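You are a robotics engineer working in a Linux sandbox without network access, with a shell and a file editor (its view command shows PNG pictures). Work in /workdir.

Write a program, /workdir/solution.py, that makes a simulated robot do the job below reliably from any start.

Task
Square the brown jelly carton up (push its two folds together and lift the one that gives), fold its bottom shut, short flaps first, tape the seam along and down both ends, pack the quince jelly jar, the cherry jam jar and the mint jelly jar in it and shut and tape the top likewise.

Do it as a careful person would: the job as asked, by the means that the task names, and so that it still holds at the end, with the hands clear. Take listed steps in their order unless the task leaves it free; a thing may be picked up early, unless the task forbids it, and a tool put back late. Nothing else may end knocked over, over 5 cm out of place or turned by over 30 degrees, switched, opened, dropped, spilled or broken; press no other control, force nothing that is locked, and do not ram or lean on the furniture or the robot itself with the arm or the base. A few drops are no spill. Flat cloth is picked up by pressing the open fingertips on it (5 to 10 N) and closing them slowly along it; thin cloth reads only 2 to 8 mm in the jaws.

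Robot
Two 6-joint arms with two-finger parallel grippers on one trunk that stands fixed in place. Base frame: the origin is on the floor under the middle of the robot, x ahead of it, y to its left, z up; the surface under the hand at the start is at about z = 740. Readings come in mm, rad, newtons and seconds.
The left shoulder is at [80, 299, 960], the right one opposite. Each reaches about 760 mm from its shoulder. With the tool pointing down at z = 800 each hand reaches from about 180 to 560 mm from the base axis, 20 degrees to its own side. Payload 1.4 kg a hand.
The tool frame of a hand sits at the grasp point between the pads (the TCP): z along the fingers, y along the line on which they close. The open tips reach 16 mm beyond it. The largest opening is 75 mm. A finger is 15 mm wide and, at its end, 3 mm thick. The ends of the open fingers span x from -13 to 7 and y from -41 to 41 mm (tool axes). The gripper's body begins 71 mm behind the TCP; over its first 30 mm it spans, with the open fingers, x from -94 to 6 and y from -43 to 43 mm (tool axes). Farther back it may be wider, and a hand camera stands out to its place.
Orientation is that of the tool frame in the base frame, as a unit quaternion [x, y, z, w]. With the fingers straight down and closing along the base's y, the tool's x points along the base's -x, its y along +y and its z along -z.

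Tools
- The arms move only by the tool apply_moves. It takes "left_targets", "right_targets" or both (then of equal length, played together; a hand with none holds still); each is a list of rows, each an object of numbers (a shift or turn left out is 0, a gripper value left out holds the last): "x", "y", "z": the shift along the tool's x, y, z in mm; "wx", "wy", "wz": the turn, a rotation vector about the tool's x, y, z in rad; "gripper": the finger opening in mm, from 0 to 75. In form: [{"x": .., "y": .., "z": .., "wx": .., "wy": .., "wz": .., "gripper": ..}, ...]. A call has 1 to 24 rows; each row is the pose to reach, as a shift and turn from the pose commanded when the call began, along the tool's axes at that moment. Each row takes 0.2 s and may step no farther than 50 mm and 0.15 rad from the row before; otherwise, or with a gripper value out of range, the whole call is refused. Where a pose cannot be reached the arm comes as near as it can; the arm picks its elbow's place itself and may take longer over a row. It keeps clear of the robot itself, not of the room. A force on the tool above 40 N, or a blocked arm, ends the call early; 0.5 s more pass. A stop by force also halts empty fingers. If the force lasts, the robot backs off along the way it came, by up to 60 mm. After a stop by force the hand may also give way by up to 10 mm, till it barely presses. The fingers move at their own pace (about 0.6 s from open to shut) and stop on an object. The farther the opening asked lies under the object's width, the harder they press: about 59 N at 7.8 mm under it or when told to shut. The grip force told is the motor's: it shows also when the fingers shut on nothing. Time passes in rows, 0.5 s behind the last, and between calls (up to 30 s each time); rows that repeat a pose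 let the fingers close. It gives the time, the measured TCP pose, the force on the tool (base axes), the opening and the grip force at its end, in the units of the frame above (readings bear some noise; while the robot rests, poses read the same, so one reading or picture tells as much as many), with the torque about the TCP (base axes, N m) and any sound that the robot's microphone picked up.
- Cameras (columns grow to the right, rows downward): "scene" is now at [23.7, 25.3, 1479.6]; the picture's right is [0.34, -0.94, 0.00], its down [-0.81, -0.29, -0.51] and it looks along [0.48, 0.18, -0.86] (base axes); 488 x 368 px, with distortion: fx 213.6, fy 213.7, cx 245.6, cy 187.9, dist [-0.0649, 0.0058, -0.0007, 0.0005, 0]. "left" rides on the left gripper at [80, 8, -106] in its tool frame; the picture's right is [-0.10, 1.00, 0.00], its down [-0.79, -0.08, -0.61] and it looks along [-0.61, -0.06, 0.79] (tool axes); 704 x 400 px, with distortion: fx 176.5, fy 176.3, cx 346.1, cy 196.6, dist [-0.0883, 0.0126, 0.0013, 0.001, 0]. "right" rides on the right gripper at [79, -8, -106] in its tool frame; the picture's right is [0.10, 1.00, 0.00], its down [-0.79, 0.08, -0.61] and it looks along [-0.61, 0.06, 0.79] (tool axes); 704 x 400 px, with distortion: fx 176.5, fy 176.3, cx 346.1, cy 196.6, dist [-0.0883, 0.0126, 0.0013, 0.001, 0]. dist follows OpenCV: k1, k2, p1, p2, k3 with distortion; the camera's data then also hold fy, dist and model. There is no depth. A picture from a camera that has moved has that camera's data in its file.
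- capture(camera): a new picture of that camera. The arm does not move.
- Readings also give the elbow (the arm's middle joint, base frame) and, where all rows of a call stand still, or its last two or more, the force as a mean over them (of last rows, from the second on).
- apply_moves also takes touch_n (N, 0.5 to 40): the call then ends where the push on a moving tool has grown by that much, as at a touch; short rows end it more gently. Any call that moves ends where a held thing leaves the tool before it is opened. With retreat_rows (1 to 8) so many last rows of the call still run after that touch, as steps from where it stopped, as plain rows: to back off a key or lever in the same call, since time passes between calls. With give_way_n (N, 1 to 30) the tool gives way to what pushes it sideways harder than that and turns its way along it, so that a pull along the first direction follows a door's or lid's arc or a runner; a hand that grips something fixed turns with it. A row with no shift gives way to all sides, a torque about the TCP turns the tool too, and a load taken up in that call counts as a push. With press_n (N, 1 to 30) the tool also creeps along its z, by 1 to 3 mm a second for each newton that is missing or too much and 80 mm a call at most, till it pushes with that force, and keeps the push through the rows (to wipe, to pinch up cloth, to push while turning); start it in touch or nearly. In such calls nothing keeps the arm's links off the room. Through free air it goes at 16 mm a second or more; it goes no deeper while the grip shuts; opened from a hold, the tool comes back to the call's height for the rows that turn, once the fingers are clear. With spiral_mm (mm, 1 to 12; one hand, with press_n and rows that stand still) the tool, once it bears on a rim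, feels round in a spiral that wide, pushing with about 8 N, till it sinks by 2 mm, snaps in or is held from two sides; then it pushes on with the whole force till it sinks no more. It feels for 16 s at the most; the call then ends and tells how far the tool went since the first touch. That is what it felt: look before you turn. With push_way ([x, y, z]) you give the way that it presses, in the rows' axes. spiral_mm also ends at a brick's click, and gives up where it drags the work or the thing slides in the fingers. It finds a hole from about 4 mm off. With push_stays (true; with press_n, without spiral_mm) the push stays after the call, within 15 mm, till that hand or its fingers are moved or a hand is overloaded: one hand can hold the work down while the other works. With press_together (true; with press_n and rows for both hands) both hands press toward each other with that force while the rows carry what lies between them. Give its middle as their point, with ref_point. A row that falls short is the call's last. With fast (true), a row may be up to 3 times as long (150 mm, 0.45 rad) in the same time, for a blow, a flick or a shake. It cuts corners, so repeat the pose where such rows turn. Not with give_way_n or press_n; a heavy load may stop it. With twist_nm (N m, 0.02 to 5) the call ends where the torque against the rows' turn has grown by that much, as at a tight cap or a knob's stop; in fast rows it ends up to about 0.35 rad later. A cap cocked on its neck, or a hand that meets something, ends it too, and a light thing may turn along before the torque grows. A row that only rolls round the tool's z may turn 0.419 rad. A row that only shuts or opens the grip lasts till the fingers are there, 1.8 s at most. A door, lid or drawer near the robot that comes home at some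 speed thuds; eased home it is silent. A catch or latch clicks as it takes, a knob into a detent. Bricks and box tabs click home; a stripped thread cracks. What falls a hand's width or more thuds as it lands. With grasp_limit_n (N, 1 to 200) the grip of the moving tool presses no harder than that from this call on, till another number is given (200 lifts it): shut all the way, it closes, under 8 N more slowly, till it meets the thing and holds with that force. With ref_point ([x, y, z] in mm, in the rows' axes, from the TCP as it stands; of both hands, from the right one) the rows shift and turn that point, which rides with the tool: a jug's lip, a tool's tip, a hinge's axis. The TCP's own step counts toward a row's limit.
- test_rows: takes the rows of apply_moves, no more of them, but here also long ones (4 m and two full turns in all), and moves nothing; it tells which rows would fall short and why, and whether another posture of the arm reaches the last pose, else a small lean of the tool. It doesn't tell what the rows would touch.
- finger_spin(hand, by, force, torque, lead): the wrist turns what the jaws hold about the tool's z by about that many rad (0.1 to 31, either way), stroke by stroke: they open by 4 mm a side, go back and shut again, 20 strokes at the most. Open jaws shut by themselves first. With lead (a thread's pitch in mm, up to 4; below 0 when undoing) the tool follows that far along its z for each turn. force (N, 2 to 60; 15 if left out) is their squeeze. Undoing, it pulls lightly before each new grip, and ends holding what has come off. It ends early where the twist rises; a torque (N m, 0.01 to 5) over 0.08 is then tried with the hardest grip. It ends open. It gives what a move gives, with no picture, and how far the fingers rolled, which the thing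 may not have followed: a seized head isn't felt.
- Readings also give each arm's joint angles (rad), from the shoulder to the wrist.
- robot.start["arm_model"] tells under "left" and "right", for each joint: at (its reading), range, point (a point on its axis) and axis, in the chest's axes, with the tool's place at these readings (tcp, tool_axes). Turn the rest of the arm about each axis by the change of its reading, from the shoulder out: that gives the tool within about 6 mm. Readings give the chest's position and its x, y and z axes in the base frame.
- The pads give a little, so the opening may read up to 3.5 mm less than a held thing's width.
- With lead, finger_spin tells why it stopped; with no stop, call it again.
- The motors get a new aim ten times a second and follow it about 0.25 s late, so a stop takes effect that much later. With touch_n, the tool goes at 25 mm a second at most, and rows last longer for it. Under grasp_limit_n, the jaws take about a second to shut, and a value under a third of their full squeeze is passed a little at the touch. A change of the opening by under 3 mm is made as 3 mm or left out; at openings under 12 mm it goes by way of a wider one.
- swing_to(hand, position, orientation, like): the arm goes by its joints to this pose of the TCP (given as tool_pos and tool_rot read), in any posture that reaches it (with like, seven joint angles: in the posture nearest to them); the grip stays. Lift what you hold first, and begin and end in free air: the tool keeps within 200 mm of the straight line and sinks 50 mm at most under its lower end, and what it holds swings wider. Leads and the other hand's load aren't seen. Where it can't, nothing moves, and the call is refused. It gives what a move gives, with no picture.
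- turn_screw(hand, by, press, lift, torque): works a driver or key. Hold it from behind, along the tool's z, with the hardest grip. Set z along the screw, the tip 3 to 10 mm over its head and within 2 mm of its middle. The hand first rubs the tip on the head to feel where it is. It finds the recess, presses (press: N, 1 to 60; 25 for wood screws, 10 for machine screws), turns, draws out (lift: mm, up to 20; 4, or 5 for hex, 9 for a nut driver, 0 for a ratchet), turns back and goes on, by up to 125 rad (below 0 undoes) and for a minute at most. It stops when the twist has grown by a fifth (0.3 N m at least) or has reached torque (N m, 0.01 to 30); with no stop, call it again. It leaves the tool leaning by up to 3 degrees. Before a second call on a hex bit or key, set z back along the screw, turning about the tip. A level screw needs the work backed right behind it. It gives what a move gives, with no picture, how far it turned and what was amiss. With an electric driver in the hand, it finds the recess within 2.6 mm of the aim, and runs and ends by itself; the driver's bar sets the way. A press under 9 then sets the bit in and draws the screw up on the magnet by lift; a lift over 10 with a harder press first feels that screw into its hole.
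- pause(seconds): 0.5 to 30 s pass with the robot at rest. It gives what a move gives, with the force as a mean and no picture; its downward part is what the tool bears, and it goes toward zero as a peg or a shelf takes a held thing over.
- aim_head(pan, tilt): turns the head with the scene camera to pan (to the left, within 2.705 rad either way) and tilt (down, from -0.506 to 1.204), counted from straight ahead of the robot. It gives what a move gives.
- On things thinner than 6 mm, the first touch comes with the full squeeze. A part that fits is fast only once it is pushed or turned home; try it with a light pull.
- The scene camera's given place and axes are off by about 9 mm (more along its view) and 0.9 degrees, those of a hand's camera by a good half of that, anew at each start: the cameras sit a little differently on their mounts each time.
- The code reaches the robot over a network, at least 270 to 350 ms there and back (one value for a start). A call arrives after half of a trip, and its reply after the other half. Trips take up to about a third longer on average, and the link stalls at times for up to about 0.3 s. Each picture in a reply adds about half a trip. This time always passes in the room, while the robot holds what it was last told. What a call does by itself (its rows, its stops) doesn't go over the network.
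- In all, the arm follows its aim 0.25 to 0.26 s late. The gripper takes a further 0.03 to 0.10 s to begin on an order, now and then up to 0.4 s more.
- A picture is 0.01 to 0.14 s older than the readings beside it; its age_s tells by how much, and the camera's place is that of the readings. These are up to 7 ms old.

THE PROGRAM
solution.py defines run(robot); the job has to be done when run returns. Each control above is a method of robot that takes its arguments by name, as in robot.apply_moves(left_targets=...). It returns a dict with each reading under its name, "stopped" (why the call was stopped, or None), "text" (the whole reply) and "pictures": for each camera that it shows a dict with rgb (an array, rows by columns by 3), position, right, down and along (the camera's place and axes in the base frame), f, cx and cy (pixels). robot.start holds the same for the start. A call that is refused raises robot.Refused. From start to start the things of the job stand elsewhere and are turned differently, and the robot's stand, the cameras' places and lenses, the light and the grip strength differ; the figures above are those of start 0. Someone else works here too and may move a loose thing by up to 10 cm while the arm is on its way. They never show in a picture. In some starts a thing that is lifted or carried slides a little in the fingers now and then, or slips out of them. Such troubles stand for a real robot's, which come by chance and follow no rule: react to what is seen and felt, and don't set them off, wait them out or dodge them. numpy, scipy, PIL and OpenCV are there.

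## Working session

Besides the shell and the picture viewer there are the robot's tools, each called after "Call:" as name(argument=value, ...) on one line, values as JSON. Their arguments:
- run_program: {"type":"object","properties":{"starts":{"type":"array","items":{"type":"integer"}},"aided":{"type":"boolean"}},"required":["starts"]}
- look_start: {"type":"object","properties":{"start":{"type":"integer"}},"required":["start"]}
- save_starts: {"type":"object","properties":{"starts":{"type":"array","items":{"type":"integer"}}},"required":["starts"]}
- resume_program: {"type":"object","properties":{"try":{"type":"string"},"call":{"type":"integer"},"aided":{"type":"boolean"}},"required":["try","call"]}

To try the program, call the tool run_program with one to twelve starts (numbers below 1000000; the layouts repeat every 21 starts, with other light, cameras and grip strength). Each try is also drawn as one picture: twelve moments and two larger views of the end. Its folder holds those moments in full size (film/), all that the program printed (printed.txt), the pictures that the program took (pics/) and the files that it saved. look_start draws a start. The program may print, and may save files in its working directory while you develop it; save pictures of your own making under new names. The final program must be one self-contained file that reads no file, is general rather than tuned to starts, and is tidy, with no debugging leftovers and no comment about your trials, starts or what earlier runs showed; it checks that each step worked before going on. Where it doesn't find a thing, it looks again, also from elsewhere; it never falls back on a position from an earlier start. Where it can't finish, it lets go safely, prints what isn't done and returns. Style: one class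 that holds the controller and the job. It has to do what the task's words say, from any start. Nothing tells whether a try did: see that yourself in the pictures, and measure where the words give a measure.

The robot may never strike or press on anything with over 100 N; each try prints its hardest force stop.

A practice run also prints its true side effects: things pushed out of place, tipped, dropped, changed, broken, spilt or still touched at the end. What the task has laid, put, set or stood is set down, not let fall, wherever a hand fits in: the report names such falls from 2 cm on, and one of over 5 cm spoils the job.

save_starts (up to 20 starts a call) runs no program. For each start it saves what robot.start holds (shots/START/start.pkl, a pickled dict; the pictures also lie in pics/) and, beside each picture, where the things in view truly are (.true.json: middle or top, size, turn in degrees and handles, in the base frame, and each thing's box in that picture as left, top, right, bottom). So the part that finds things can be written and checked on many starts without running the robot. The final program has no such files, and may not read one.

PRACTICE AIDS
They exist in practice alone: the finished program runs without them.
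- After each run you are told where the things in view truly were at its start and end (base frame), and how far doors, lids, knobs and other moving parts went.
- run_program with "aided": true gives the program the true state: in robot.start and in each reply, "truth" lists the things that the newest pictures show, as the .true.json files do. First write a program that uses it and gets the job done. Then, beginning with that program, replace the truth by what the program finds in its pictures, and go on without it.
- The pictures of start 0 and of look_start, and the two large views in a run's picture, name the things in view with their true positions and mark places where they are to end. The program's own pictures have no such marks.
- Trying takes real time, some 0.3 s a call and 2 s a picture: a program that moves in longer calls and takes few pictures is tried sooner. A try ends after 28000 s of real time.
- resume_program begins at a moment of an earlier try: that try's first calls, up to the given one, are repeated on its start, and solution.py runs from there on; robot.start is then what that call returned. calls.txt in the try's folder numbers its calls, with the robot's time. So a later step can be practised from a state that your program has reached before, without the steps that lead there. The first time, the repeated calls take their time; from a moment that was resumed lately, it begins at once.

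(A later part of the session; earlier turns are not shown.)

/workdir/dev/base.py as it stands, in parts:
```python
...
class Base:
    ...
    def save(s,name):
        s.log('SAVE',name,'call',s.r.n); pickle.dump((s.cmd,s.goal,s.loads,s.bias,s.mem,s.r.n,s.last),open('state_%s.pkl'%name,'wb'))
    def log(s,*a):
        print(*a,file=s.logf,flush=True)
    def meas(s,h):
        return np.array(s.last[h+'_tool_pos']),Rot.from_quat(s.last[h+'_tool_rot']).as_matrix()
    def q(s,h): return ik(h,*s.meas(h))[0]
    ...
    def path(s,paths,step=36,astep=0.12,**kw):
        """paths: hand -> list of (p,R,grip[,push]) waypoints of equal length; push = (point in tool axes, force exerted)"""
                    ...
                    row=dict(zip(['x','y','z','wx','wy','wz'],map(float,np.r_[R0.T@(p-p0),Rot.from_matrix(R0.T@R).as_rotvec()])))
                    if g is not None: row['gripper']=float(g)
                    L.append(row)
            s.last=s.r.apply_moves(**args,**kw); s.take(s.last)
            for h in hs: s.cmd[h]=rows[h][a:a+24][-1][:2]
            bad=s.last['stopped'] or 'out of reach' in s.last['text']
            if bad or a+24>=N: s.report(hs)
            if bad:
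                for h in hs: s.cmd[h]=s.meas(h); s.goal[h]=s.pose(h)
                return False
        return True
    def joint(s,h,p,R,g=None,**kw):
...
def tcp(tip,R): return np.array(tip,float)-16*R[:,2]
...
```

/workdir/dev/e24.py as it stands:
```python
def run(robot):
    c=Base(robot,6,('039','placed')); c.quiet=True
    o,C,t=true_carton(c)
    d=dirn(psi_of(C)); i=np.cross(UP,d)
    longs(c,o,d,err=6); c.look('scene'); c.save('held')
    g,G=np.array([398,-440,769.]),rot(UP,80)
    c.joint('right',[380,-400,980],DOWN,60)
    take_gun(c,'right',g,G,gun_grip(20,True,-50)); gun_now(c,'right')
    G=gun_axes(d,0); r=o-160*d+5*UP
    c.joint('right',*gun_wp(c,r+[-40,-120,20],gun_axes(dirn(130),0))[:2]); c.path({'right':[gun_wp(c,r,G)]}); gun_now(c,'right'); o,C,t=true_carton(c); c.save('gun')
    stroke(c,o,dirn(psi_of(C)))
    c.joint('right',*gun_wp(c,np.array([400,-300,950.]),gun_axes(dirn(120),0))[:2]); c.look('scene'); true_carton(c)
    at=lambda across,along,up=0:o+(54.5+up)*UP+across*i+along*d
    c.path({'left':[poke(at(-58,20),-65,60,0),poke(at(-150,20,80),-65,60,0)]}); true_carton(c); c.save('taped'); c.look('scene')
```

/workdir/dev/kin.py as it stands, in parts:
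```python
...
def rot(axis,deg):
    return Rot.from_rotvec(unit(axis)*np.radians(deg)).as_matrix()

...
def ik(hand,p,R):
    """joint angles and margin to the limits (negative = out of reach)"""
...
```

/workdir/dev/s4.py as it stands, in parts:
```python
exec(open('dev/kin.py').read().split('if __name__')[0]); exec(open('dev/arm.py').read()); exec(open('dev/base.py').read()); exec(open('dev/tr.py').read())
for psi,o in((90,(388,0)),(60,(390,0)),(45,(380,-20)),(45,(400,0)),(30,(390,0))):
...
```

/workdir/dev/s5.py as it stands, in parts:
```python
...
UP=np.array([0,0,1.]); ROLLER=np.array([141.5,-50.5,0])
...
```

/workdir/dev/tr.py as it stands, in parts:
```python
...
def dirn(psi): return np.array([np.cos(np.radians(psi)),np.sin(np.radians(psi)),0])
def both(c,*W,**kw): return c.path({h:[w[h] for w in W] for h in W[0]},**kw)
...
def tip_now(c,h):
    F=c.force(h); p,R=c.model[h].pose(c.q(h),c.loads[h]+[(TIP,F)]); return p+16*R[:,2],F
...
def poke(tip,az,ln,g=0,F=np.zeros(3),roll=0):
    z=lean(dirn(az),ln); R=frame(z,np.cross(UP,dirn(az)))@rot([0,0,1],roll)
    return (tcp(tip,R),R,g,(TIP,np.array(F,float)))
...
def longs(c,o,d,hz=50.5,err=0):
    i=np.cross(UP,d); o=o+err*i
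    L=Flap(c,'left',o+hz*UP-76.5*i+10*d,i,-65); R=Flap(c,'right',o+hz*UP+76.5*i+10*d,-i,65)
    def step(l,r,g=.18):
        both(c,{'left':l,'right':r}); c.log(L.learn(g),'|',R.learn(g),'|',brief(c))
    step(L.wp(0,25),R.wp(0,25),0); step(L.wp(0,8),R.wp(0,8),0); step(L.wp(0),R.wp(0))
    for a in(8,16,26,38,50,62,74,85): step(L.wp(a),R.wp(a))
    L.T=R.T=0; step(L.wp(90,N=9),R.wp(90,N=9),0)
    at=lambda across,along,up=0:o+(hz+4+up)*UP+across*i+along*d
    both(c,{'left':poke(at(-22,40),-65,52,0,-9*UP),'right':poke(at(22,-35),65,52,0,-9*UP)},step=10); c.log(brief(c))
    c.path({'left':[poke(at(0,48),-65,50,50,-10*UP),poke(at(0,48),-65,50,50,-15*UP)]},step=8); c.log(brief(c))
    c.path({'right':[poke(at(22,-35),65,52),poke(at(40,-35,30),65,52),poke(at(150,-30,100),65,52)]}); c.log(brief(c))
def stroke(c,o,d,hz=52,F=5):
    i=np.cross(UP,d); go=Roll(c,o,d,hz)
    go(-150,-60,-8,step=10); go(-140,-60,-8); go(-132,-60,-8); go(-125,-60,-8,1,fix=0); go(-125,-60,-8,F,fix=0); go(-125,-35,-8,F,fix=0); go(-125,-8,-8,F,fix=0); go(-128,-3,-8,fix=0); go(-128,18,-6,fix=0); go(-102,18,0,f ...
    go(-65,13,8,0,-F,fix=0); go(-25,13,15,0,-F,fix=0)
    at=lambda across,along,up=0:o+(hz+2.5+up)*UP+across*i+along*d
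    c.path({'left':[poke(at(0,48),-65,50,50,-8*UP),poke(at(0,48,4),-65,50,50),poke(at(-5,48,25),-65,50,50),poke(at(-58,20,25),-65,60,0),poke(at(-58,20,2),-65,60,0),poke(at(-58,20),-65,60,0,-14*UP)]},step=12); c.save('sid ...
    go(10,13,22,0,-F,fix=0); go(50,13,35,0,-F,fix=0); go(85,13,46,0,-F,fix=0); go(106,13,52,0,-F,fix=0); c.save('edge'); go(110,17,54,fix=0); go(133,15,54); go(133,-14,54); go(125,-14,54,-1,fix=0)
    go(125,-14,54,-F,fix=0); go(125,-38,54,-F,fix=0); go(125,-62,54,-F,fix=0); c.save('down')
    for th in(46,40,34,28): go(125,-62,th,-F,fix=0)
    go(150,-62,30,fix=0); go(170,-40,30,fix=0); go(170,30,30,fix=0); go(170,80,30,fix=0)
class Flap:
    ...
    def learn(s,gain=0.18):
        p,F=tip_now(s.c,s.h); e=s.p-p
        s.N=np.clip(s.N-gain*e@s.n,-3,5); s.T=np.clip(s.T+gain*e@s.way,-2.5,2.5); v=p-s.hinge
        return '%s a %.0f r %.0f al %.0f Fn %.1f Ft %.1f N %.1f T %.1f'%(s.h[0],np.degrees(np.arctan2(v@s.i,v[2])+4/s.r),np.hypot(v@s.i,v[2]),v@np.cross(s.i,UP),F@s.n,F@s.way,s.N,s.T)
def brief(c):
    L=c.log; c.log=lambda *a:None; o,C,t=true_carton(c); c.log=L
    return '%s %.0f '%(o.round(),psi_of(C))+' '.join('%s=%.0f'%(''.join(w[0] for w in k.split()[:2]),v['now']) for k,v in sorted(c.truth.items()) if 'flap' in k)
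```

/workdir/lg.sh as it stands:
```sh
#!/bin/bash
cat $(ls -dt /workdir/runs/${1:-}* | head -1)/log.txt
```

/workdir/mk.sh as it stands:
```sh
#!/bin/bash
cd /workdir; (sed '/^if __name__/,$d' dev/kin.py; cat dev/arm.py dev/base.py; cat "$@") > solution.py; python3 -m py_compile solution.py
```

```bash
cd /workdir; ./lg.sh | cut -c1-170
```

```text
  CARTON [439.   8. 866.] X [ 0.88 -0.47  0.  ] Y [ 0. -0. -1.] open 87.4 bb=0 bt=1 fb=0 ft=1 lb=92 lt=-0 rb=92 rt=-0
l a -28 r 60 al -2 Fn -0.1 Ft -0.5 N 0.0 T 0.0 | r a -23 r 64 al 3 Fn 0.8 Ft 0.4 N 0.0 T 0.0 | [439.   8. 866.] 152 bb=0 bt=1 fb=0 ft=1 lb=92 lt=-0 rb=92 rt=-0
l a -11 r 53 al -1 Fn -0.3 Ft -0.0 N 0.0 T 0.0 | r a -11 r 55 al -1 Fn 2.6 Ft 0.8 N 0.0 T 0.0 | [439.   8. 866.] 152 bb=0 bt=1 fb=0 ft=1 lb=92 lt=-0 rb=92 rt=-0
l a -4 r 52 al -3 Fn -0.2 Ft -0.3 N 0.6 T 0.5 | r a -1 r 53 al -1 Fn 1.1 Ft 0.1 N 0.2 T 0.2 | [438.   6. 866.] 152 bb=0 bt=1 fb=0 ft=1 lb=92 lt=-0 rb=92 rt=-0
l a 13 r 52 al 3 Fn 2.8 Ft 0.2 N -0.3 T 0.9 | r a 8 r 58 al 2 Fn 4.8 Ft 0.4 N 0.2 T -0.4 | [433.   2. 867.] 154 bb=9 bt=1 fb=9 ft=1 lb=92 lt=-0 rb=92 rt=-0
l a 19 r 53 al 1 Fn 5.3 Ft -0.4 N -0.8 T 1.1 | r a 13 r 50 al 2 Fn 7.9 Ft 0.3 N 0.6 T 0.4 | [434.   1. 866.] 154 bb=14 bt=1 fb=14 ft=1 lb=92 lt=-0 rb=92 rt=-0
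l a 24 r 53 al 0 Fn 8.2 Ft -0.5 N -0.4 T 1.4 | r a 26 r 49 al 1 Fn 9.1 Ft -1.0 N 0.5 T 1.2 | [433.   1. 866.] 153 bb=19 bt=0 fb=26 ft=1 lb=92 lt=-0 rb=92 rt=-0
l a 34 r 53 al 0 Fn 9.1 Ft -0.9 N 0.3 T 1.6 | r a 38 r 49 al 1 Fn 9.4 Ft -2.0 N 0.5 T 2.1 | [433.   1. 866.] 153 bb=29 bt=0 fb=38 ft=1 lb=92 lt=-0 rb=92 rt=-0
l a 50 r 54 al -1 Fn 8.4 Ft -1.4 N 0.4 T 1.5 | r a 51 r 49 al 1 Fn 9.0 Ft -3.0 N 0.3 T 2.5 | [433.   1. 866.] 153 bb=48 bt=0 fb=52 ft=1 lb=92 lt=-0 rb=92 rt=-0
l a 61 r 54 al -1 Fn 8.5 Ft -1.4 N 0.5 T 1.6 | r a 64 r 48 al 1 Fn 9.1 Ft -3.7 N -0.1 T 2.5 | [434.   2. 866.] 154 bb=62 bt=1 fb=66 ft=1 lb=92 lt=-0 rb=92 rt=-0
l a 89 r 67 al 14 Fn 5.7 Ft 0.4 N -2.5 T -0.4 | r a 77 r 52 al -0 Fn 7.3 Ft -2.3 N -0.6 T 2.5 | [436.   5. 866.] 154 bb=90 bt=4 fb=78 ft=-2 lb=92 lt=-0 rb=92 rt=-0
l a 88 r 55 al 5 Fn 6.0 Ft 0.4 N -3.0 T -0.7 | r a 86 r 57 al -1 Fn 6.1 Ft -1.2 N -0.8 T 2.0 | [435.   4. 866.] 154 bb=90 bt=3 fb=88 ft=-2 lb=92 lt=-0 rb=92 rt=-0
l a 87 r 56 al 1 Fn 10.7 Ft -0.2 N -3.0 T 0.0 | r a 88 r 57 al 0 Fn 9.3 Ft 0.4 N -0.8 T 0.0 | [435.   4. 866.] 154 bb=90 bt=2 fb=90 ft=-1 lb=92 lt=-0 rb=92 rt=-0
[435.   4. 866.] 154 bb=90 bt=2 fb=90 ft=-1 lb=92 lt=-0 rb=92 rt=-0
[431.  -4. 866.] 154 bb=90 bt=-4 fb=90 ft=5 lb=92 lt=-0 rb=92 rt=-0
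[433.  -0. 866.] 154 bb=90 bt=-0 fb=51 ft=2 lb=92 lt=-0 rb=92 rt=-0
SAVE held call 145
  ROLLER [ 471. -309.  881.] X [0.17 0.98 0.02] F [0.1 0.3 0.1] g 21.7 ctr [ 397. -439.  879.] [397.0, -440.0, 879.0] ('h', array([ 398., -534.,  877.]), [398.0, -535.0, 
  ROLLER [585. -67. 878.] X [ 0.02  0.01 -1.  ] F [-0.3 -0.3  1.2] g 21.7 ctr [ 627.  -92. 1020.] [627.0, -94.0, 1018.0] ('h', array([ 609.,  -85., 1113.]), [608.0, -90.0
  CARTON [433.   0. 866.] X [ 0.9  -0.45  0.  ] Y [ 0. -0. -1.] open 87.4 bb=90 bt=-0 fb=51 ft=2 lb=92 lt=-0
SAVE gun call 153
#154 cmd -150 -60 -8 0 0 | al -154 up -55 lat -2 th -7  Fd -0.1 Fz 0.7 Fl -0.0 off 0 0 0 [433.   0. 866.] bb=90 fb=51
#155 cmd -140 -60 -8 0 0 | al -143 up -63 lat 1 th -8  Fd -0.0 Fz 0.2 Fl -0.1 off 2 -3 1 [433.   0. 866.] bb=90 fb=51
#156 cmd -132 -60 -8 0 0 | al -131 up -62 lat -1 th -8  Fd 0.1 Fz -0.2 Fl -0.6 off 4 -1 1 [433.   0. 866.] bb=90 fb=51
#157 cmd -125 -60 -8 1 0 | al -126 up -59 lat 1 th -8  Fd -1.0 Fz 0.5 Fl 0.1 off 3 0 1 [433.   0. 866.] bb=90 fb=51
#158 cmd -125 -60 -8 5 0 | al -124 up -58 lat 1 th -8  Fd -4.9 Fz 0.6 Fl 0.2 off 3 0 1 [433.   1. 866.] bb=90 fb=51
   !! None ['heard: rip']
#159 cmd -125 -35 -8 5 0 | al -124 up -31 lat 2 th -8  Fd -5.1 Fz 0.8 Fl 0.4 off 3 0 1 [433.   1. 866.] bb=90 fb=51
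   !! None ['heard: rip']
#160 cmd -125 -8 -8 5 0 | al -124 up -6 lat 3 th -8  Fd -5.0 Fz 0.5 Fl 0.3 off 3 0 1 [433.   1. 866.] bb=90 fb=51
#161 cmd -128 -3 -8 0 0 | al -129 up 2 lat -1 th -7  Fd -0.2 Fz 0.7 Fl -0.2 off 3 0 1 [433.   1. 866.] bb=90 fb=51
#162 cmd -128 18 -6 0 0 | al -130 up 20 lat -0 th -5  Fd -0.1 Fz 0.4 Fl -0.3 off 3 0 1 [433.   1. 866.] bb=90 fb=51
#163 cmd -102 18 0 0 0 | al -103 up 20 lat -2 th 0  Fd 0.2 Fz 0.3 Fl -0.6 off 3 0 1 [433.   1. 866.] bb=90 fb=51
#164 cmd -102 13 0 0 -1 | al -104 up 20 lat -2 th 1  Fd 0.0 Fz 2.0 Fl -0.0 off 3 0 1 [433.   1. 866.] bb=90 fb=51
#165 cmd -102 13 0 0 -5 | al -104 up 20 lat -2 th 1  Fd -0.0 Fz 6.0 Fl 0.1 off 3 0 1 [433.   1. 866.] bb=90 fb=51
#166 cmd -65 13 8 0 -5 | al -79 up 19 lat -4 th 10  Fd -0.6 Fz 4.9 Fl -0.7 off 3 0 1 [433.   1. 866.] bb=90 fb=51
#167 cmd -25 13 15 0 -5 | al -36 up 19 lat -3 th 17  Fd -0.5 Fz 4.8 Fl -0.7 off 3 0 1 [433.   1. 866.] bb=90 fb=48
SAVE side call 168
   !! None ['heard: snap']
#169 cmd 10 13 22 0 -5 | al 2 up 18 lat -2 th 23  Fd -0.6 Fz 4.7 Fl -0.8 off 3 0 1 [433.   1. 866.] bb=90 fb=45
#170 cmd 50 13 35 0 -5 | al 46 up 17 lat 1 th 36  Fd -0.6 Fz 4.9 Fl -0.5 off 3 0 1 [433.   1. 866.] bb=90 fb=45
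#171 cmd 85 13 46 0 -5 | al 84 up 16 lat 2 th 46  Fd -0.1 Fz 5.1 Fl -0.0 off 3 0 1 [433.   1. 866.] bb=90 fb=45
#172 cmd 106 13 52 0 -5 | al 106 up 15 lat 3 th 52  Fd 0.4 Fz 5.2 Fl 0.6 off 3 0 1 [433.   1. 866.] bb=90 fb=44
SAVE edge call 172
#173 cmd 110 17 54 0 0 | al 114 up 21 lat -1 th 54  Fd 0.8 Fz 0.6 Fl 0.5 off 3 0 1 [433.   1. 866.] bb=90 fb=44
#174 cmd 133 15 54 0 0 | al 136 up 19 lat -2 th 54  Fd 0.1 Fz 0.3 Fl -0.2 off 3 0 1 [433.   1. 866.] bb=90 fb=44
#175 cmd 133 -14 54 0 0 | al 136 up -8 lat -3 th 54  Fd 1.2 Fz 1.5 Fl 0.8 off 1 -2 2 [433.   1. 866.] bb=90 fb=44
#176 cmd 125 -14 54 -1 0 | al 130 up -15 lat -3 th 54  Fd 2.3 Fz 1.3 Fl 0.7 off -0 -6 4 [433.   1. 866.] bb=90 fb=44
#177 cmd 125 -14 54 -5 0 | al 120 up -13 lat 5 th 55  Fd 5.4 Fz 1.0 Fl 0.5 off -0 -6 4 [441.  -4. 866.] bb=90 fb=44
#178 cmd 125 -38 54 -5 0 | al 120 up -36 lat 4 th 55  Fd 5.6 Fz 1.3 Fl 0.8 off -0 -6 4 [441.  -4. 866.] bb=90 fb=44
#179 cmd 125 -62 54 -5 0 | al 120 up -59 lat 4 th 55  Fd 5.9 Fz 1.6 Fl 0.9 off -0 -6 4 [441.  -4. 866.] bb=90 fb=44
SAVE down call 179
#180 cmd 125 -62 46 -5 0 | al 119 up -62 lat 3 th 48  Fd 4.9 Fz 1.0 Fl 0.3 off -0 -6 4 [442.  -3. 866.] bb=90 fb=44
#181 cmd 125 -62 40 -5 0 | al 106 up -62 lat 10 th 43  Fd 3.3 Fz 0.4 Fl -0.2 off -0 -6 4 [454.  -9. 866.] bb=90 fb=44
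#182 cmd 125 -62 34 -5 0 | al 97 up -60 lat 14 th 39  Fd 3.2 Fz 1.3 Fl 1.0 off -0 -6 4 [468. -15. 866.] bb=90 fb=46
#183 cmd 125 -62 28 -5 0 | al 96 up -51 lat 3 th 32  Fd 2.9 Fz 1.3 Fl -0.2 off -0 -6 4 [470. -16. 866.] bb=90 fb=46
#184 cmd 150 -62 30 0 0 | al 150 up -63 lat 1 th 30  Fd 0.6 Fz 0.9 Fl 0.4 off -0 -6 4 [470. -16. 866.] bb=90 fb=46
#185 cmd 170 -40 30 0 0 | al 169 up -41 lat -1 th 30  Fd 0.1 Fz 0.3 Fl -0.3 off -0 -6 4 [470. -16. 866.] bb=90 fb=46
#186 cmd 170 30 30 0 0 | al 169 up 27 lat -1 th 30  Fd -0.1 Fz -0.3 Fl -0.8 off -0 -6 4 [470. -16. 866.] bb=90 fb=46
#187 cmd 170 80 30 0 0 | al 169 up 81 lat 0 th 30  Fd 0.4 Fz 1.0 Fl 0.3 off -0 -6 4 [470. -16. 866.] bb=90 fb=46
  CARTON [ 442. -282.  866.] X [ 0.95  0.32 -0.  ] Y [-0. -0. -1.] open 87.4 bb=53 bt=-1 fb=50 ft=1 lb=91 lt=-0 rb=92
  CARTON [ 442. -282.  866.] X [ 0.95  0.32 -0.  ] Y [-0. -0. -1.] open 87.4 bb=53 bt=-1 fb=50 ft=1 lb=91 lt=-0 rb=92
SAVE taped call 190
```

```bash
cd /workdir; python3 - <<'E'
s=open('dev/tr.py').read()
a=s.index('    at=lambda across,along,up=0:o+(hz+4+up)*UP+across*i+along*d\n    both(c,{\'left\':poke(at(-22,40)'); b=s.index('def stroke(')
s=s[:a]+'''    p=tip_now(c,'left')[0]; y=dirn(25)
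    def spread(g,roll,F,both_=0):
        R=poke(p,-65,52)[1]; R=rot(dirn(-65),roll)@R; m=p-g/2*R[:,1]
        return (tcp(m,R),R,g,((0,g/2*(1-both_),15),-F*UP))
    c.path({'left':[spread(g,-6,10) for g in(0,12,24,36,48,60,60)]+[spread(60,0,10),spread(60,0,18,1)]}); c.log(brief(c),tip_now(c,'left'),p)
    r=tip_now(c,'right')[0]
    c.path({'right':[poke(r,65,52),poke(r+20*i+25*UP,65,52),poke(r+130*i+100*UP,65,52)]}); c.log(brief(c)); c.mem['hold']=spread(60,0,18,1)
'''+s[b:]
s=s.replace("s.T=np.clip(s.T+gain*e@s.way,-2.5,2.5)","s.T=np.clip(s.T+gain*e@s.way,-1.2,1.2)")
s=s.replace("""    c.path({'left':[poke(at(0,48),-65,50,50,-8*UP),poke(at(0,48,4),-65,50,50),poke(at(-5,48,25),-65,50,50),poke(at(-58,20,25),-65,60,0),poke(at(-58,20,2),-65,60,0),poke(at(-58,20),-65,60,0,-14*UP)]},step=12); c.save('side')""",
"""    p,R,g,_=c.mem['hold']
    c.path({'left':[(p,R,g),(p+25*UP,R,g),poke(at(-52,20,25),-65,55,0),poke(at(-52,20,2),-65,55,0),poke(at(-52,20),-65,55,0,-18*UP)]},step=12); c.save('side')""")
s=s.replace("go(125,-14,54,-1,fix=0)\n","go(125,-14,54,-1,fix=0)\n    c.path({'left':[poke(at(-52,20),-65,55,0,-20*UP+3*d)]})\n")
open('dev/tr.py','w').write(s)
E
python3 - <<'E'
import sys; sys.path.insert(0,'/workdir/dev')
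from kin import *
print(rot([np.cos(np.radians(-65)),np.sin(np.radians(-65)),0],-6)@[-np.cos(np.radians(25)),-np.sin(np.radians(25)),0])
E
./mk.sh dev/tr.py dev/e24.py
```

```text
[-0.90134294 -0.42030311  0.10452846]
```

Call:
resume_program(try="039_start6", call=129, aided=true)

```text
start 6: the program ran to its end; ended at 351 s after 62 calls; force stops 0; side effects: none; picture: runs/044_start6/film.png
truly, at the start (base frame, mm): quince jelly jar middle [517.0, 249.0, 776.0], turned 7.0 degrees; brown jelly carton inside top [435.0, 36.0, 818.0], turned -104.0 degrees; cherry jam jar middle [635.0, -6.0, 776.0], turned -33.0 degrees; mint jelly jar middle [336.0, -267.0, 776.0], turned -78.0 degrees; brown jelly carton back bottom flap middle [356.0, -99.0, 751.0], turned to 0.0 degrees (shut 90.0, open 0.0); brown jelly carton left bottom flap middle [404.0, 80.0, 748.0], turned to 0.0 degrees (shut 90.0, open 0.0); brown jelly carton back wall middle [442.0, -121.0, 751.0], turned to 178.0 degrees (shut 90.0, open 0.0); brown jelly carton front bottom flap middle [392.0, 46.0, 742.0], turned to 0.0 degrees (shut 90.0, open 0.0); brown jelly carton left wall middle [487.0, 59.0, 748.0], turned to 2.0 degrees (shut 90.0, open 0.0); brown jelly carton back top flap middle [528.0, -142.0, 751.0], turned to 0.0 degrees (shut 90.0, open 0.0); brown jelly carton left top flap middle [569.0, 38.0, 748.0], turned to 0.0 degrees (shut 90.0, open 0.0); blue tape gun middle [539.0, -406.0, 769.0], turned 10.0 degrees
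truly, at the end (base frame, mm): brown jelly carton middle [386.0, -58.0, 866.0], turned -29.0 degrees; quince jelly jar middle [300.0, 559.0, 776.0], turned 7.0 degrees; cherry jam jar middle [397.0, 558.0, 776.0], turned 8.0 degrees; mint jelly jar middle [273.0, -598.0, 776.0], turned -79.0 degrees; brown jelly carton back bottom flap middle [451.0, 47.0, 941.0], turned to 52.1 degrees (shut 90.0, open 0.0); brown jelly carton back wall middle [466.0, 74.0, 866.0], turned to 92.6 degrees (shut 90.0, open 0.0); brown jelly carton left bottom flap middle [361.0, 42.0, 912.0], turned to 91.2 degrees (shut 90.0, open 0.0); brown jelly carton right bottom flap middle [491.0, -26.0, 912.0], turned to 91.9 degrees (shut 90.0, open 0.0); brown jelly carton front bottom flap middle [400.0, -32.0, 942.0], turned to 50.2 degrees (shut 90.0, open 0.0); brown jelly carton left wall middle [328.0, 62.0, 866.0], turned to 87.4 degrees (shut 90.0, open 0.0); brown jelly carton back top flap middle [466.0, 74.0, 778.0], turned to -0.2 degrees (shut 90.0, open 0.0); brown jelly carton right wall middle [524.0, -46.0, 866.0], turned to 87.4 degrees (shut 90.0, open 0.0); brown jelly carton left top flap middle [328.0, 62.0, 782.0], turned to -0.0 degrees (shut 90.0, open 0.0); brown jelly carton right top flap middle [524.0, -46.0, 782.0], turned to -0.0 degrees (shut 90.0, open 0.0); brown jelly carton front top flap middle [387.0, -57.0, 778.0], turned to 2.0 degrees (shut 90.0, open 0.0); blue tape gun middle [393.0, -444.0, 769.0], turned 101.0 degrees
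truly, parts that move: brown jelly carton back bottom flap turns from 90 (shut) to 0 (open) degrees: 0 at the start, 0 to 90.4 on the way, 52.1 at the end; brown jelly carton left bottom flap turns from 90 (shut) to 0 (open) degrees: 0 at the start, 0 to 91.5 on the way, 91.2 at the end; brown jelly carton back wall turns from 90 (shut) to 0 (open) degrees: 178 at the start, 92.4 to 178 on the way, 92.6 at the end; brown jelly carton front bottom flap turns from 90 (shut) to 0 (open) degrees: 0 at the start, 0 to 90.4 on the way, 50.2 at the end; brown jelly carton left wall turns from 90 (shut) to 0 (open) degrees: 2 at the start, 2 to 87.6 on the way, 87.4 at the end; brown jelly carton back top flap turns from 90 (shut) to 0 (open) degrees: 0 at the start, -0.2 to 2.3 on the way, -0.2 at the end; brown jelly carton left top flap turns from 90 (shut) to 0 (open) degrees: 0 at the start, 0 to 0 on the way, -0 at the end; brown jelly carton right bottom flap turns from 90 (shut) to 0 (open) degrees: 92.2 at the start, 91.9 to 92.2 on the way, 91.9 at the end
```

```bash
cd /workdir; ./lg.sh | tail -n +5 | cut -c1-170
```

```text
l a 11 r 52 al 1 Fn 2.7 Ft -0.4 N -0.1 T 1.0 | r a 8 r 58 al 2 Fn 4.6 Ft 0.5 N 0.3 T -0.5 | [434.   2. 866.] 153 bb=8 bt=1 fb=9 ft=1 lb=92 lt=-0 rb=92 rt=-0
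l a 19 r 53 al 1 Fn 5.4 Ft -0.6 N -0.5 T 1.2 | r a 13 r 49 al 1 Fn 8.7 Ft 0.2 N 0.7 T 0.4 | [434.   1. 866.] 153 bb=14 bt=0 fb=14 ft=1 lb=92 lt=-0 rb=92 rt=-0
l a 23 r 53 al -0 Fn 8.2 Ft -0.5 N -0.1 T 1.2 | r a 26 r 50 al 1 Fn 8.8 Ft -0.9 N 0.7 T 1.2 | [434.   1. 866.] 153 bb=18 bt=-0 fb=25 ft=1 lb=92 lt=-0 rb=92 rt=-0
l a 34 r 54 al -0 Fn 9.1 Ft -0.7 N 0.5 T 1.2 | r a 39 r 50 al 0 Fn 8.5 Ft -1.6 N 0.5 T 1.2 | [434.   1. 866.] 153 bb=31 bt=-0 fb=39 ft=1 lb=92 lt=-0 rb=92 rt=-0
l a 50 r 54 al -1 Fn 8.5 Ft -1.1 N 0.6 T 1.2 | r a 52 r 49 al 0 Fn 8.5 Ft -1.7 N 0.2 T 1.2 | [434.   1. 866.] 153 bb=48 bt=-0 fb=52 ft=1 lb=92 lt=-0 rb=92 rt=-0
l a 61 r 54 al -2 Fn 8.6 Ft -0.9 N 0.8 T 1.2 | r a 65 r 49 al 0 Fn 8.1 Ft -1.8 N -0.3 T 1.2 | [434.   1. 866.] 153 bb=62 bt=0 fb=66 ft=1 lb=92 lt=-0 rb=92 rt=-0
l a 87 r 64 al 11 Fn 6.2 Ft 0.2 N -1.7 T -0.5 | r a 78 r 50 al -0 Fn 7.5 Ft -1.8 N -0.9 T 1.2 | [435.   3. 866.] 153 bb=89 bt=2 fb=80 ft=-0 lb=92 lt=-0 rb=92 rt=-0
l a 88 r 56 al 4 Fn 7.1 Ft 0.6 N -2.1 T -0.8 | r a 88 r 55 al -1 Fn 5.8 Ft -0.0 N -1.4 T 1.0 | [435.   4. 866.] 153 bb=90 bt=2 fb=90 ft=-1 lb=92 lt=-0 rb=92 rt=-0
l a 87 r 57 al 1 Fn 10.6 Ft 0.1 N -2.1 T 0.0 | r a 88 r 55 al 1 Fn 9.8 Ft -0.5 N -1.4 T 0.0 | [435.   4. 866.] 153 bb=90 bt=2 fb=90 ft=-1 lb=92 lt=-0 rb=92 rt=-0
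   !! stopped in row 10 (left hand): the arm was blocked (hand on something outside); the commanded pose is now the measured one ['stopped in row 10 (left hand): the arm 
[435.   3. 866.] 153 bb=77 bt=2 fb=79 ft=-1 lb=92 lt=-0 rb=92 rt=-0 (array([417.92323287,   4.93855657, 933.86701035]), array([0., 0., 0.])) [435.72665852  25.15272521 92
[435.   3. 866.] 153 bb=77 bt=2 fb=78 ft=-1 lb=92 lt=-0 rb=92 rt=-0
SAVE held call 144
  ROLLER [ 516. -270.  946.] X [0.14 0.96 0.26] F [ 5.3 12.   7. ] g 0.0 ctr [ 447. -396.  902.] [393.0, -444.0, 769.0] ('h', array([ 451., -488.,  880.]), [427.0, -533.0
  ROLLER [ 637.  -33. 1016.] X [ 0.32  0.2  -0.93] F [-8.5 -5.1 16.1] g 0.0 ctr [ 635.  -84. 1157.] None None
  CARTON [435.   3. 866.] X [ 0.89 -0.45  0.  ] Y [ 0. -0. -1.] open 87.5 bb=74 bt=2 fb=75 ft=-1 lb=92 lt=-0
SAVE gun call 152
#153 cmd -150 -60 -8 0 0 | al -181 up 77 lat -60 th 3  Fd 3.8 Fz 17.4 Fl 3.9 off 0 0 0 [435.   3. 866.] bb=74 fb=74
#154 cmd -140 -60 -8 0 0 | al -170 up 61 lat -53 th 2  Fd 3.6 Fz 16.8 Fl 3.5 off 3 -6 8 [435.   3. 866.] bb=74 fb=74
#155 cmd -132 -60 -8 0 0 | al -161 up 52 lat -48 th 2  Fd 3.6 Fz 16.6 Fl 3.0 off 5 -12 16 [435.   3. 866.] bb=74 fb=74
#156 cmd -125 -60 -8 1 0 | al -136 up 47 lat -44 th -1  Fd 2.9 Fz 17.2 Fl 2.7 off 5 -12 16 [435.   3. 866.] bb=74 fb=74
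#157 cmd -125 -60 -8 5 0 | al -61 up 38 lat -30 th -13  Fd 1.1 Fz 18.9 Fl -0.7 off 5 -12 16 [435.   3. 866.] bb=74 fb=74
#158 cmd -125 -35 -8 5 0 | al -56 up 61 lat -23 th -13  Fd 0.8 Fz 18.7 Fl 0.5 off 5 -12 16 [435.   3. 866.] bb=74 fb=74
#159 cmd -125 -8 -8 5 0 | al -51 up 91 lat -19 th -14  Fd 0.9 Fz 19.4 Fl 1.4 off 5 -12 16 [435.   3. 866.] bb=73 fb=74
#160 cmd -128 -3 -8 0 0 | al -143 up 110 lat -34 th 2  Fd 3.9 Fz 17.3 Fl 6.1 off 5 -12 16 [435.   3. 866.] bb=73 fb=73
#161 cmd -128 18 -6 0 0 | al -145 up 127 lat -28 th 4  Fd 3.9 Fz 16.6 Fl 8.4 off 5 -12 16 [435.   3. 866.] bb=73 fb=73
#162 cmd -102 18 0 0 0 | al -123 up 132 lat -31 th 11  Fd 4.8 Fz 16.2 Fl 11.5 off 5 -12 16 [435.   3. 866.] bb=73 fb=73
#163 cmd -102 13 0 0 -1 | al -126 up 124 lat -31 th 11  Fd 4.6 Fz 16.5 Fl 10.7 off 5 -12 16 [435.   3. 866.] bb=73 fb=73
#164 cmd -102 13 0 0 -5 | al -117 up 90 lat -20 th 8  Fd 3.7 Fz 17.3 Fl 8.4 off 5 -12 16 [435.   3. 866.] bb=73 fb=73
#165 cmd -65 13 8 0 -5 | al -77 up 79 lat -17 th 14  Fd 4.0 Fz 16.2 Fl 8.8 off 5 -12 16 [435.   3. 866.] bb=73 fb=73
#166 cmd -25 13 15 0 -5 | al -30 up 71 lat -15 th 20  Fd 4.2 Fz 15.0 Fl 8.8 off 5 -12 16 [435.   3. 866.] bb=73 fb=72
   !! stopped in row 16 (left hand): the arm was blocked (hand on something outside); the commanded pose is now the measured one ['stopped in row 16 (left hand): the arm 
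SAVE side call 167
#168 cmd 10 13 22 0 -5 | al 9 up 63 lat -15 th 26  Fd 3.7 Fz 13.2 Fl 6.9 off 5 -12 16 [426.   8. 866.] bb=67 fb=50
#169 cmd 50 13 35 0 -5 | al 50 up 60 lat -14 th 39  Fd 3.2 Fz 12.6 Fl 5.9 off 5 -12 16 [426.   8. 866.] bb=67 fb=50
#170 cmd 85 13 46 0 -5 | al 89 up 58 lat -16 th 50  Fd 2.2 Fz 13.2 Fl 4.4 off 5 -12 16 [426.   8. 866.] bb=67 fb=50
#171 cmd 106 13 52 0 -5 | al 110 up 58 lat -18 th 55  Fd 0.3 Fz 13.6 Fl 2.0 off 5 -12 16 [426.   8. 866.] bb=67 fb=50
SAVE edge call 171
#172 cmd 110 17 54 0 0 | al 106 up 99 lat -18 th 60  Fd 2.2 Fz 14.7 Fl 4.7 off 5 -12 16 [426.   9. 866.] bb=67 fb=50
#173 cmd 133 15 54 0 0 | al 129 up 91 lat -18 th 60  Fd 1.1 Fz 15.3 Fl 3.8 off 5 -12 16 [426.   8. 866.] bb=67 fb=50
#174 cmd 133 -14 54 0 0 | al 131 up 65 lat -25 th 60  Fd 0.5 Fz 15.3 Fl 3.0 off 5 -12 16 [426.   8. 866.] bb=67 fb=50
#175 cmd 125 -14 54 -1 0 | al 112 up 66 lat -19 th 61  Fd 0.3 Fz 14.7 Fl 2.6 off 5 -12 16 [426.   8. 866.] bb=67 fb=50
   !! stopped in row 5 (left hand): the arm was blocked (hand on something outside); the commanded pose is now the measured one ['stopped in row 5 (left hand): the arm wa
#177 cmd 125 -14 54 -5 0 | al 78 up 74 lat 11 th 66  Fd 1.0 Fz 15.2 Fl 2.3 off 5 -12 16 [426.   8. 866.] bb=68 fb=50
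#178 cmd 125 -38 54 -5 0 | al 75 up 50 lat 6 th 66  Fd -1.3 Fz 14.3 Fl 0.5 off 5 -12 16 [426.   8. 866.] bb=68 fb=50
#179 cmd 125 -62 54 -5 0 | al 73 up 26 lat 0 th 66  Fd -3.5 Fz 13.6 Fl -1.4 off 5 -12 16 [426.   8. 866.] bb=68 fb=50
SAVE down call 179
#180 cmd 125 -62 46 -5 0 | al 67 up 27 lat -4 th 59  Fd -2.5 Fz 12.4 Fl -0.9 off 5 -12 16 [426.   8. 866.] bb=68 fb=50
#181 cmd 125 -62 40 -5 0 | al 63 up 31 lat -9 th 53  Fd -0.7 Fz 12.3 Fl 0.8 off 5 -12 16 [426.   8. 866.] bb=68 fb=50
#182 cmd 125 -62 34 -5 0 | al 60 up 36 lat -17 th 48  Fd 0.2 Fz 11.7 Fl 1.8 off 5 -12 16 [426.   8. 866.] bb=68 fb=50
#183 cmd 125 -62 28 -5 0 | al 55 up 41 lat -25 th 43  Fd 0.9 Fz 11.3 Fl 3.2 off 5 -12 16 [426.   8. 866.] bb=68 fb=50
#184 cmd 150 -62 30 0 0 | al 143 up 31 lat -52 th 36  Fd -1.0 Fz 10.8 Fl 1.5 off 5 -12 16 [426.   8. 866.] bb=68 fb=50
#185 cmd 170 -40 30 0 0 | al 166 up 45 lat -44 th 36  Fd -0.5 Fz 12.4 Fl 4.5 off 5 -12 16 [426.   8. 866.] bb=68 fb=50
#186 cmd 170 30 30 0 0 | al 169 up 113 lat -25 th 36  Fd 2.1 Fz 14.8 Fl 11.9 off 5 -12 16 [426.   8. 866.] bb=68 fb=50
#187 cmd 170 80 30 0 0 | al 172 up 164 lat -13 th 36  Fd 3.8 Fz 16.3 Fl 16.9 off 5 -12 16 [426.   8. 866.] bb=68 fb=50
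  CARTON [426.   8. 866.] X [ 0.88 -0.48  0.  ] Y [ 0. -0. -1.] open 87.4 bb=68 bt=-0 fb=50 ft=2 lb=91 lt=-0 rb=92 rt=-0
  CARTON [426.   8. 866.] X [ 0.88 -0.48  0.  ] Y [ 0. -0. -1.] open 87.4 bb=52 bt=-0 fb=50 ft=2 lb=91 lt=-0 rb=92 rt=-0
SAVE taped call 190
```

```bash
cd /workdir; sed -i 's/                for h in hs: s.cmd\[h\]=s.meas(h); s.goal\[h\]=s.pose(h)/                for h in (HANDS if s.last["stopped"] else hs): s.cmd[h]=s.meas(h); s.goal[h]=s.pose(h)/' dev/base.py; cat > dev/e27.py <<'E'
def run(robot):
    c=Base(robot,6,('039','placed')); c.quiet=True
    h='left'; P=np.array([430,330,744.])
    def go(name,FF,dx=None):
        p0,R0=c.cmd[h]; W=[poke(P+(np.array([dx[k],0,0]) if dx else 0),-65,52,0,-F*UP) for k,F in enumerate(FF)]
        n=len(c.r._f.name); ok=c.path({h:W}); p,R=c.meas(h); p1,R1=c.cmd[h]
        c.log(name,FF,ok,'lag %.0f mm %.2f rad'%(np.linalg.norm(p1-p),Rot.from_matrix(R1.T@R).magnitude()),(c.q(h)-ik(h,p1,R1)[0]).round(2),c.last['left_ft_force'],(c.last['stopped'] or '')[:30])
    c.joint(h,*poke(P+70*UP,-65,52)[:3]); both(c,{h:poke(P+8*UP,-65,52)}); both(c,{h:poke(P,-65,52)},step=2)
    for top in(12,15,18,22):
        go('ramp',list(np.linspace(0,top,9)[1:].round(1))); go('off',[0])
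    for F in(7,14,20,26): go('inc',[F])
    go('hold',[26]*10); go('off',[18]); go('hold',[18]*10); go('slide',[18]*8,[3*k for k in range(1,9)]); go('off',[0])
    go('jump',[18]); go('off',[0]); go('jump+hold',[14]*10); go('off',[0]); go('jump',[24]); go('off',[0])
E
./mk.sh dev/tr.py dev/e27.py
```

```text
(no output)
```

Call:
resume_program(try="039_start6", call=129)

```text
start 6: the program ran to its end; ended at 274 s after 26 calls; force stops 0; side effects: none; picture: runs/045_start6/film.png
truly, at the start (base frame, mm): quince jelly jar middle [517.0, 249.0, 776.0], turned 7.0 degrees; brown jelly carton inside top [435.0, 36.0, 818.0], turned -104.0 degrees; cherry jam jar middle [635.0, -6.0, 776.0], turned -33.0 degrees; mint jelly jar middle [336.0, -267.0, 776.0], turned -78.0 degrees; brown jelly carton back bottom flap middle [356.0, -99.0, 751.0], turned to 0.0 degrees (shut 90.0, open 0.0); brown jelly carton left bottom flap middle [404.0, 80.0, 748.0], turned to 0.0 degrees (shut 90.0, open 0.0); brown jelly carton back wall middle [442.0, -121.0, 751.0], turned to 178.0 degrees (shut 90.0, open 0.0); brown jelly carton front bottom flap middle [392.0, 46.0, 742.0], turned to 0.0 degrees (shut 90.0, open 0.0); brown jelly carton left wall middle [487.0, 59.0, 748.0], turned to 2.0 degrees (shut 90.0, open 0.0); brown jelly carton back top flap middle [528.0, -142.0, 751.0], turned to 0.0 degrees (shut 90.0, open 0.0); brown jelly carton left top flap middle [569.0, 38.0, 748.0], turned to 0.0 degrees (shut 90.0, open 0.0); blue tape gun middle [539.0, -406.0, 769.0], turned 10.0 degrees
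truly, at the end (base frame, mm): brown jelly carton middle [400.0, -58.0, 866.0], turned -28.0 degrees; quince jelly jar middle [300.0, 559.0, 776.0], turned 7.0 degrees; brown jelly carton inside top [436.0, 9.0, 911.0], turned -28.0 degrees; cherry jam jar middle [397.0, 558.0, 776.0], turned 8.0 degrees; mint jelly jar middle [273.0, -598.0, 776.0], turned -79.0 degrees; brown jelly carton front bottom flap middle [400.0, -58.0, 955.0], turned to 0.2 degrees (shut 90.0, open 0.0); brown jelly carton left bottom flap middle [373.0, 41.0, 912.0], turned to 91.5 degrees (shut 90.0, open 0.0); brown jelly carton right bottom flap middle [505.0, -25.0, 912.0], turned to 92.2 degrees (shut 90.0, open 0.0); brown jelly carton right wall middle [538.0, -45.0, 866.0], turned to 87.4 degrees (shut 90.0, open 0.0); brown jelly carton back bottom flap middle [478.0, 74.0, 955.0], turned to 0.0 degrees (shut 90.0, open 0.0); brown jelly carton left wall middle [340.0, 60.0, 866.0], turned to 87.4 degrees (shut 90.0, open 0.0); brown jelly carton front top flap middle [400.0, -58.0, 778.0], turned to 0.7 degrees (shut 90.0, open 0.0); brown jelly carton back top flap middle [478.0, 74.0, 778.0], turned to 0.6 degrees (shut 90.0, open 0.0); brown jelly carton back wall middle [478.0, 74.0, 866.0], turned to 92.6 degrees (shut 90.0, open 0.0); brown jelly carton left top flap middle [340.0, 60.0, 782.0], turned to -0.0 degrees (shut 90.0, open 0.0); brown jelly carton right top flap middle [538.0, -45.0, 782.0], turned to -0.0 degrees (shut 90.0, open 0.0)
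truly, parts that move: brown jelly carton back bottom flap turns from 90 (shut) to 0 (open) degrees: 0 at the start, 0 to 0 on the way, 0 at the end; brown jelly carton left bottom flap turns from 90 (shut) to 0 (open) degrees: 0 at the start, 0 to 91.5 on the way, 91.5 at the end; brown jelly carton back wall turns from 90 (shut) to 0 (open) degrees: 178 at the start, 92.6 to 178 on the way, 92.6 at the end; brown jelly carton front bottom flap turns from 90 (shut) to 0 (open) degrees: 0 at the start, 0 to 0.2 on the way, 0.2 at the end; brown jelly carton left wall turns from 90 (shut) to 0 (open) degrees: 2 at the start, 2 to 87.4 on the way, 87.4 at the end; brown jelly carton back top flap turns from 90 (shut) to 0 (open) degrees: 0 at the start, 0 to 0.6 on the way, 0.6 at the end; brown jelly carton left top flap turns from 90 (shut) to 0 (open) degrees: 0 at the start, 0 to 0 on the way, -0 at the end; brown jelly carton right bottom flap turns from 90 (shut) to 0 (open) degrees: 92.2 at the start, 92.2 to 92.2 on the way, 92.2 at the end
```

```bash
cd /workdir; ./lg.sh | grep -v '!!' | sed 's/np.float64//g' | cut -c1-210
```

```text
ramp [(1.5), (3.0), (4.5), (6.0), (7.5), (9.0), (10.5), (12.0)] True lag 46 mm 0.16 rad [ 0.   -0.05 -0.03 -0.01 -0.13 -0.  ] [-0.2, 1.4, 12.4] 
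off [0] True lag 2 mm 0.01 rad [-0.   -0.    0.01 -0.   -0.01  0.  ] [-3.0, -2.1, 1.5] 
ramp [(1.9), (3.8), (5.6), (7.5), (9.4), (11.2), (13.1), (15.0)] True lag 56 mm 0.20 rad [ 0.   -0.06 -0.03 -0.01 -0.17  0.  ] [3.2, 0.4, 13.2] 
off [0] True lag 4 mm 0.02 rad [ 0.   -0.    0.01 -0.   -0.01  0.01] [0.9, 1.9, -0.9] 
ramp [(2.2), (4.5), (6.8), (9.0), (11.2), (13.5), (15.8), (18.0)] True lag 66 mm 0.24 rad [ 0.   -0.07 -0.04 -0.01 -0.2  -0.  ] [0.3, 0.6, 18.4] 
off [0] True lag 3 mm 0.01 rad [ 0.   -0.    0.01 -0.01 -0.01  0.01] [2.8, 0.9, -0.9] 
ramp [(2.8), (5.5), (8.2), (11.0), (13.8), (16.5), (19.2), (22.0)] True lag 80 mm 0.29 rad [ 0.   -0.09 -0.04 -0.02 -0.25 -0.  ] [0.1, -1.1, 21.4] 
off [0] True lag 4 mm 0.02 rad [ 0.   -0.    0.01 -0.   -0.01  0.  ] [-0.8, 0.2, -2.5] 
inc [7] True lag 26 mm 0.10 rad [-0.   -0.03 -0.01 -0.01 -0.09 -0.01] [-0.7, -2.3, 6.3] 
inc [14] True lag 52 mm 0.19 rad [-0.   -0.06 -0.03 -0.   -0.17 -0.01] [-3.2, -2.1, 15.5] 
inc [20] True lag 73 mm 0.27 rad [ 0.   -0.08 -0.04 -0.01 -0.23 -0.01] [2.4, 1.1, 19.4] 
inc [26] True lag 92 mm 0.34 rad [ 0.   -0.11 -0.05 -0.01 -0.29  0.  ] [-0.1, -1.6, 25.0] 
hold [26, 26, 26, 26, 26, 26, 26, 26, 26, 26] True lag 92 mm 0.34 rad [ 0.   -0.11 -0.05 -0.01 -0.29  0.  ] [1.4, -0.6, 24.5] 
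off [18] True lag 66 mm 0.24 rad [-0.   -0.07 -0.04 -0.   -0.21 -0.01] [-0.3, -2.3, 16.1] 
hold [18, 18, 18, 18, 18, 18, 18, 18, 18, 18] True lag 66 mm 0.24 rad [-0.   -0.07 -0.04 -0.01 -0.21 -0.  ] [0.7, -0.9, 16.1] 
slide [18, 18, 18, 18, 18, 18, 18, 18] True lag 59 mm 0.22 rad [-0.02 -0.09 -0.02  0.05 -0.21  0.01] [-4.9, 2.6, 22.8] 
off [0] True lag 3 mm 0.02 rad [ 0.    0.01 -0.    0.   -0.02  0.  ] [-2.2, -1.9, 0.8] 
jump [18] True lag 67 mm 0.24 rad [ 0.   -0.07 -0.04 -0.01 -0.21  0.  ] [0.2, 0.6, 18.0] 
off [0] True lag 3 mm 0.02 rad [ 0.    0.    0.   -0.   -0.02  0.01] [1.7, 3.2, -0.8] 
jump+hold [14, 14, 14, 14, 14, 14, 14, 14, 14, 14] True lag 53 mm 0.19 rad [ 0.   -0.06 -0.03 -0.02 -0.17  0.  ] [-0.1, 0.3, 14.6] 
off [0] True lag 3 mm 0.02 rad [-0.    0.   -0.01  0.   -0.02 -0.  ] [-1.7, -0.6, 0.5] 
jump [24] True lag 88 mm 0.32 rad [ 0.   -0.1  -0.06 -0.01 -0.27 -0.  ] [0.3, -1.1, 23.1] 
off [0] True lag 1 mm 0.01 rad [-0.    0.   -0.    0.   -0.01 -0.  ] [-3.2, -2.6, 2.9] 
```

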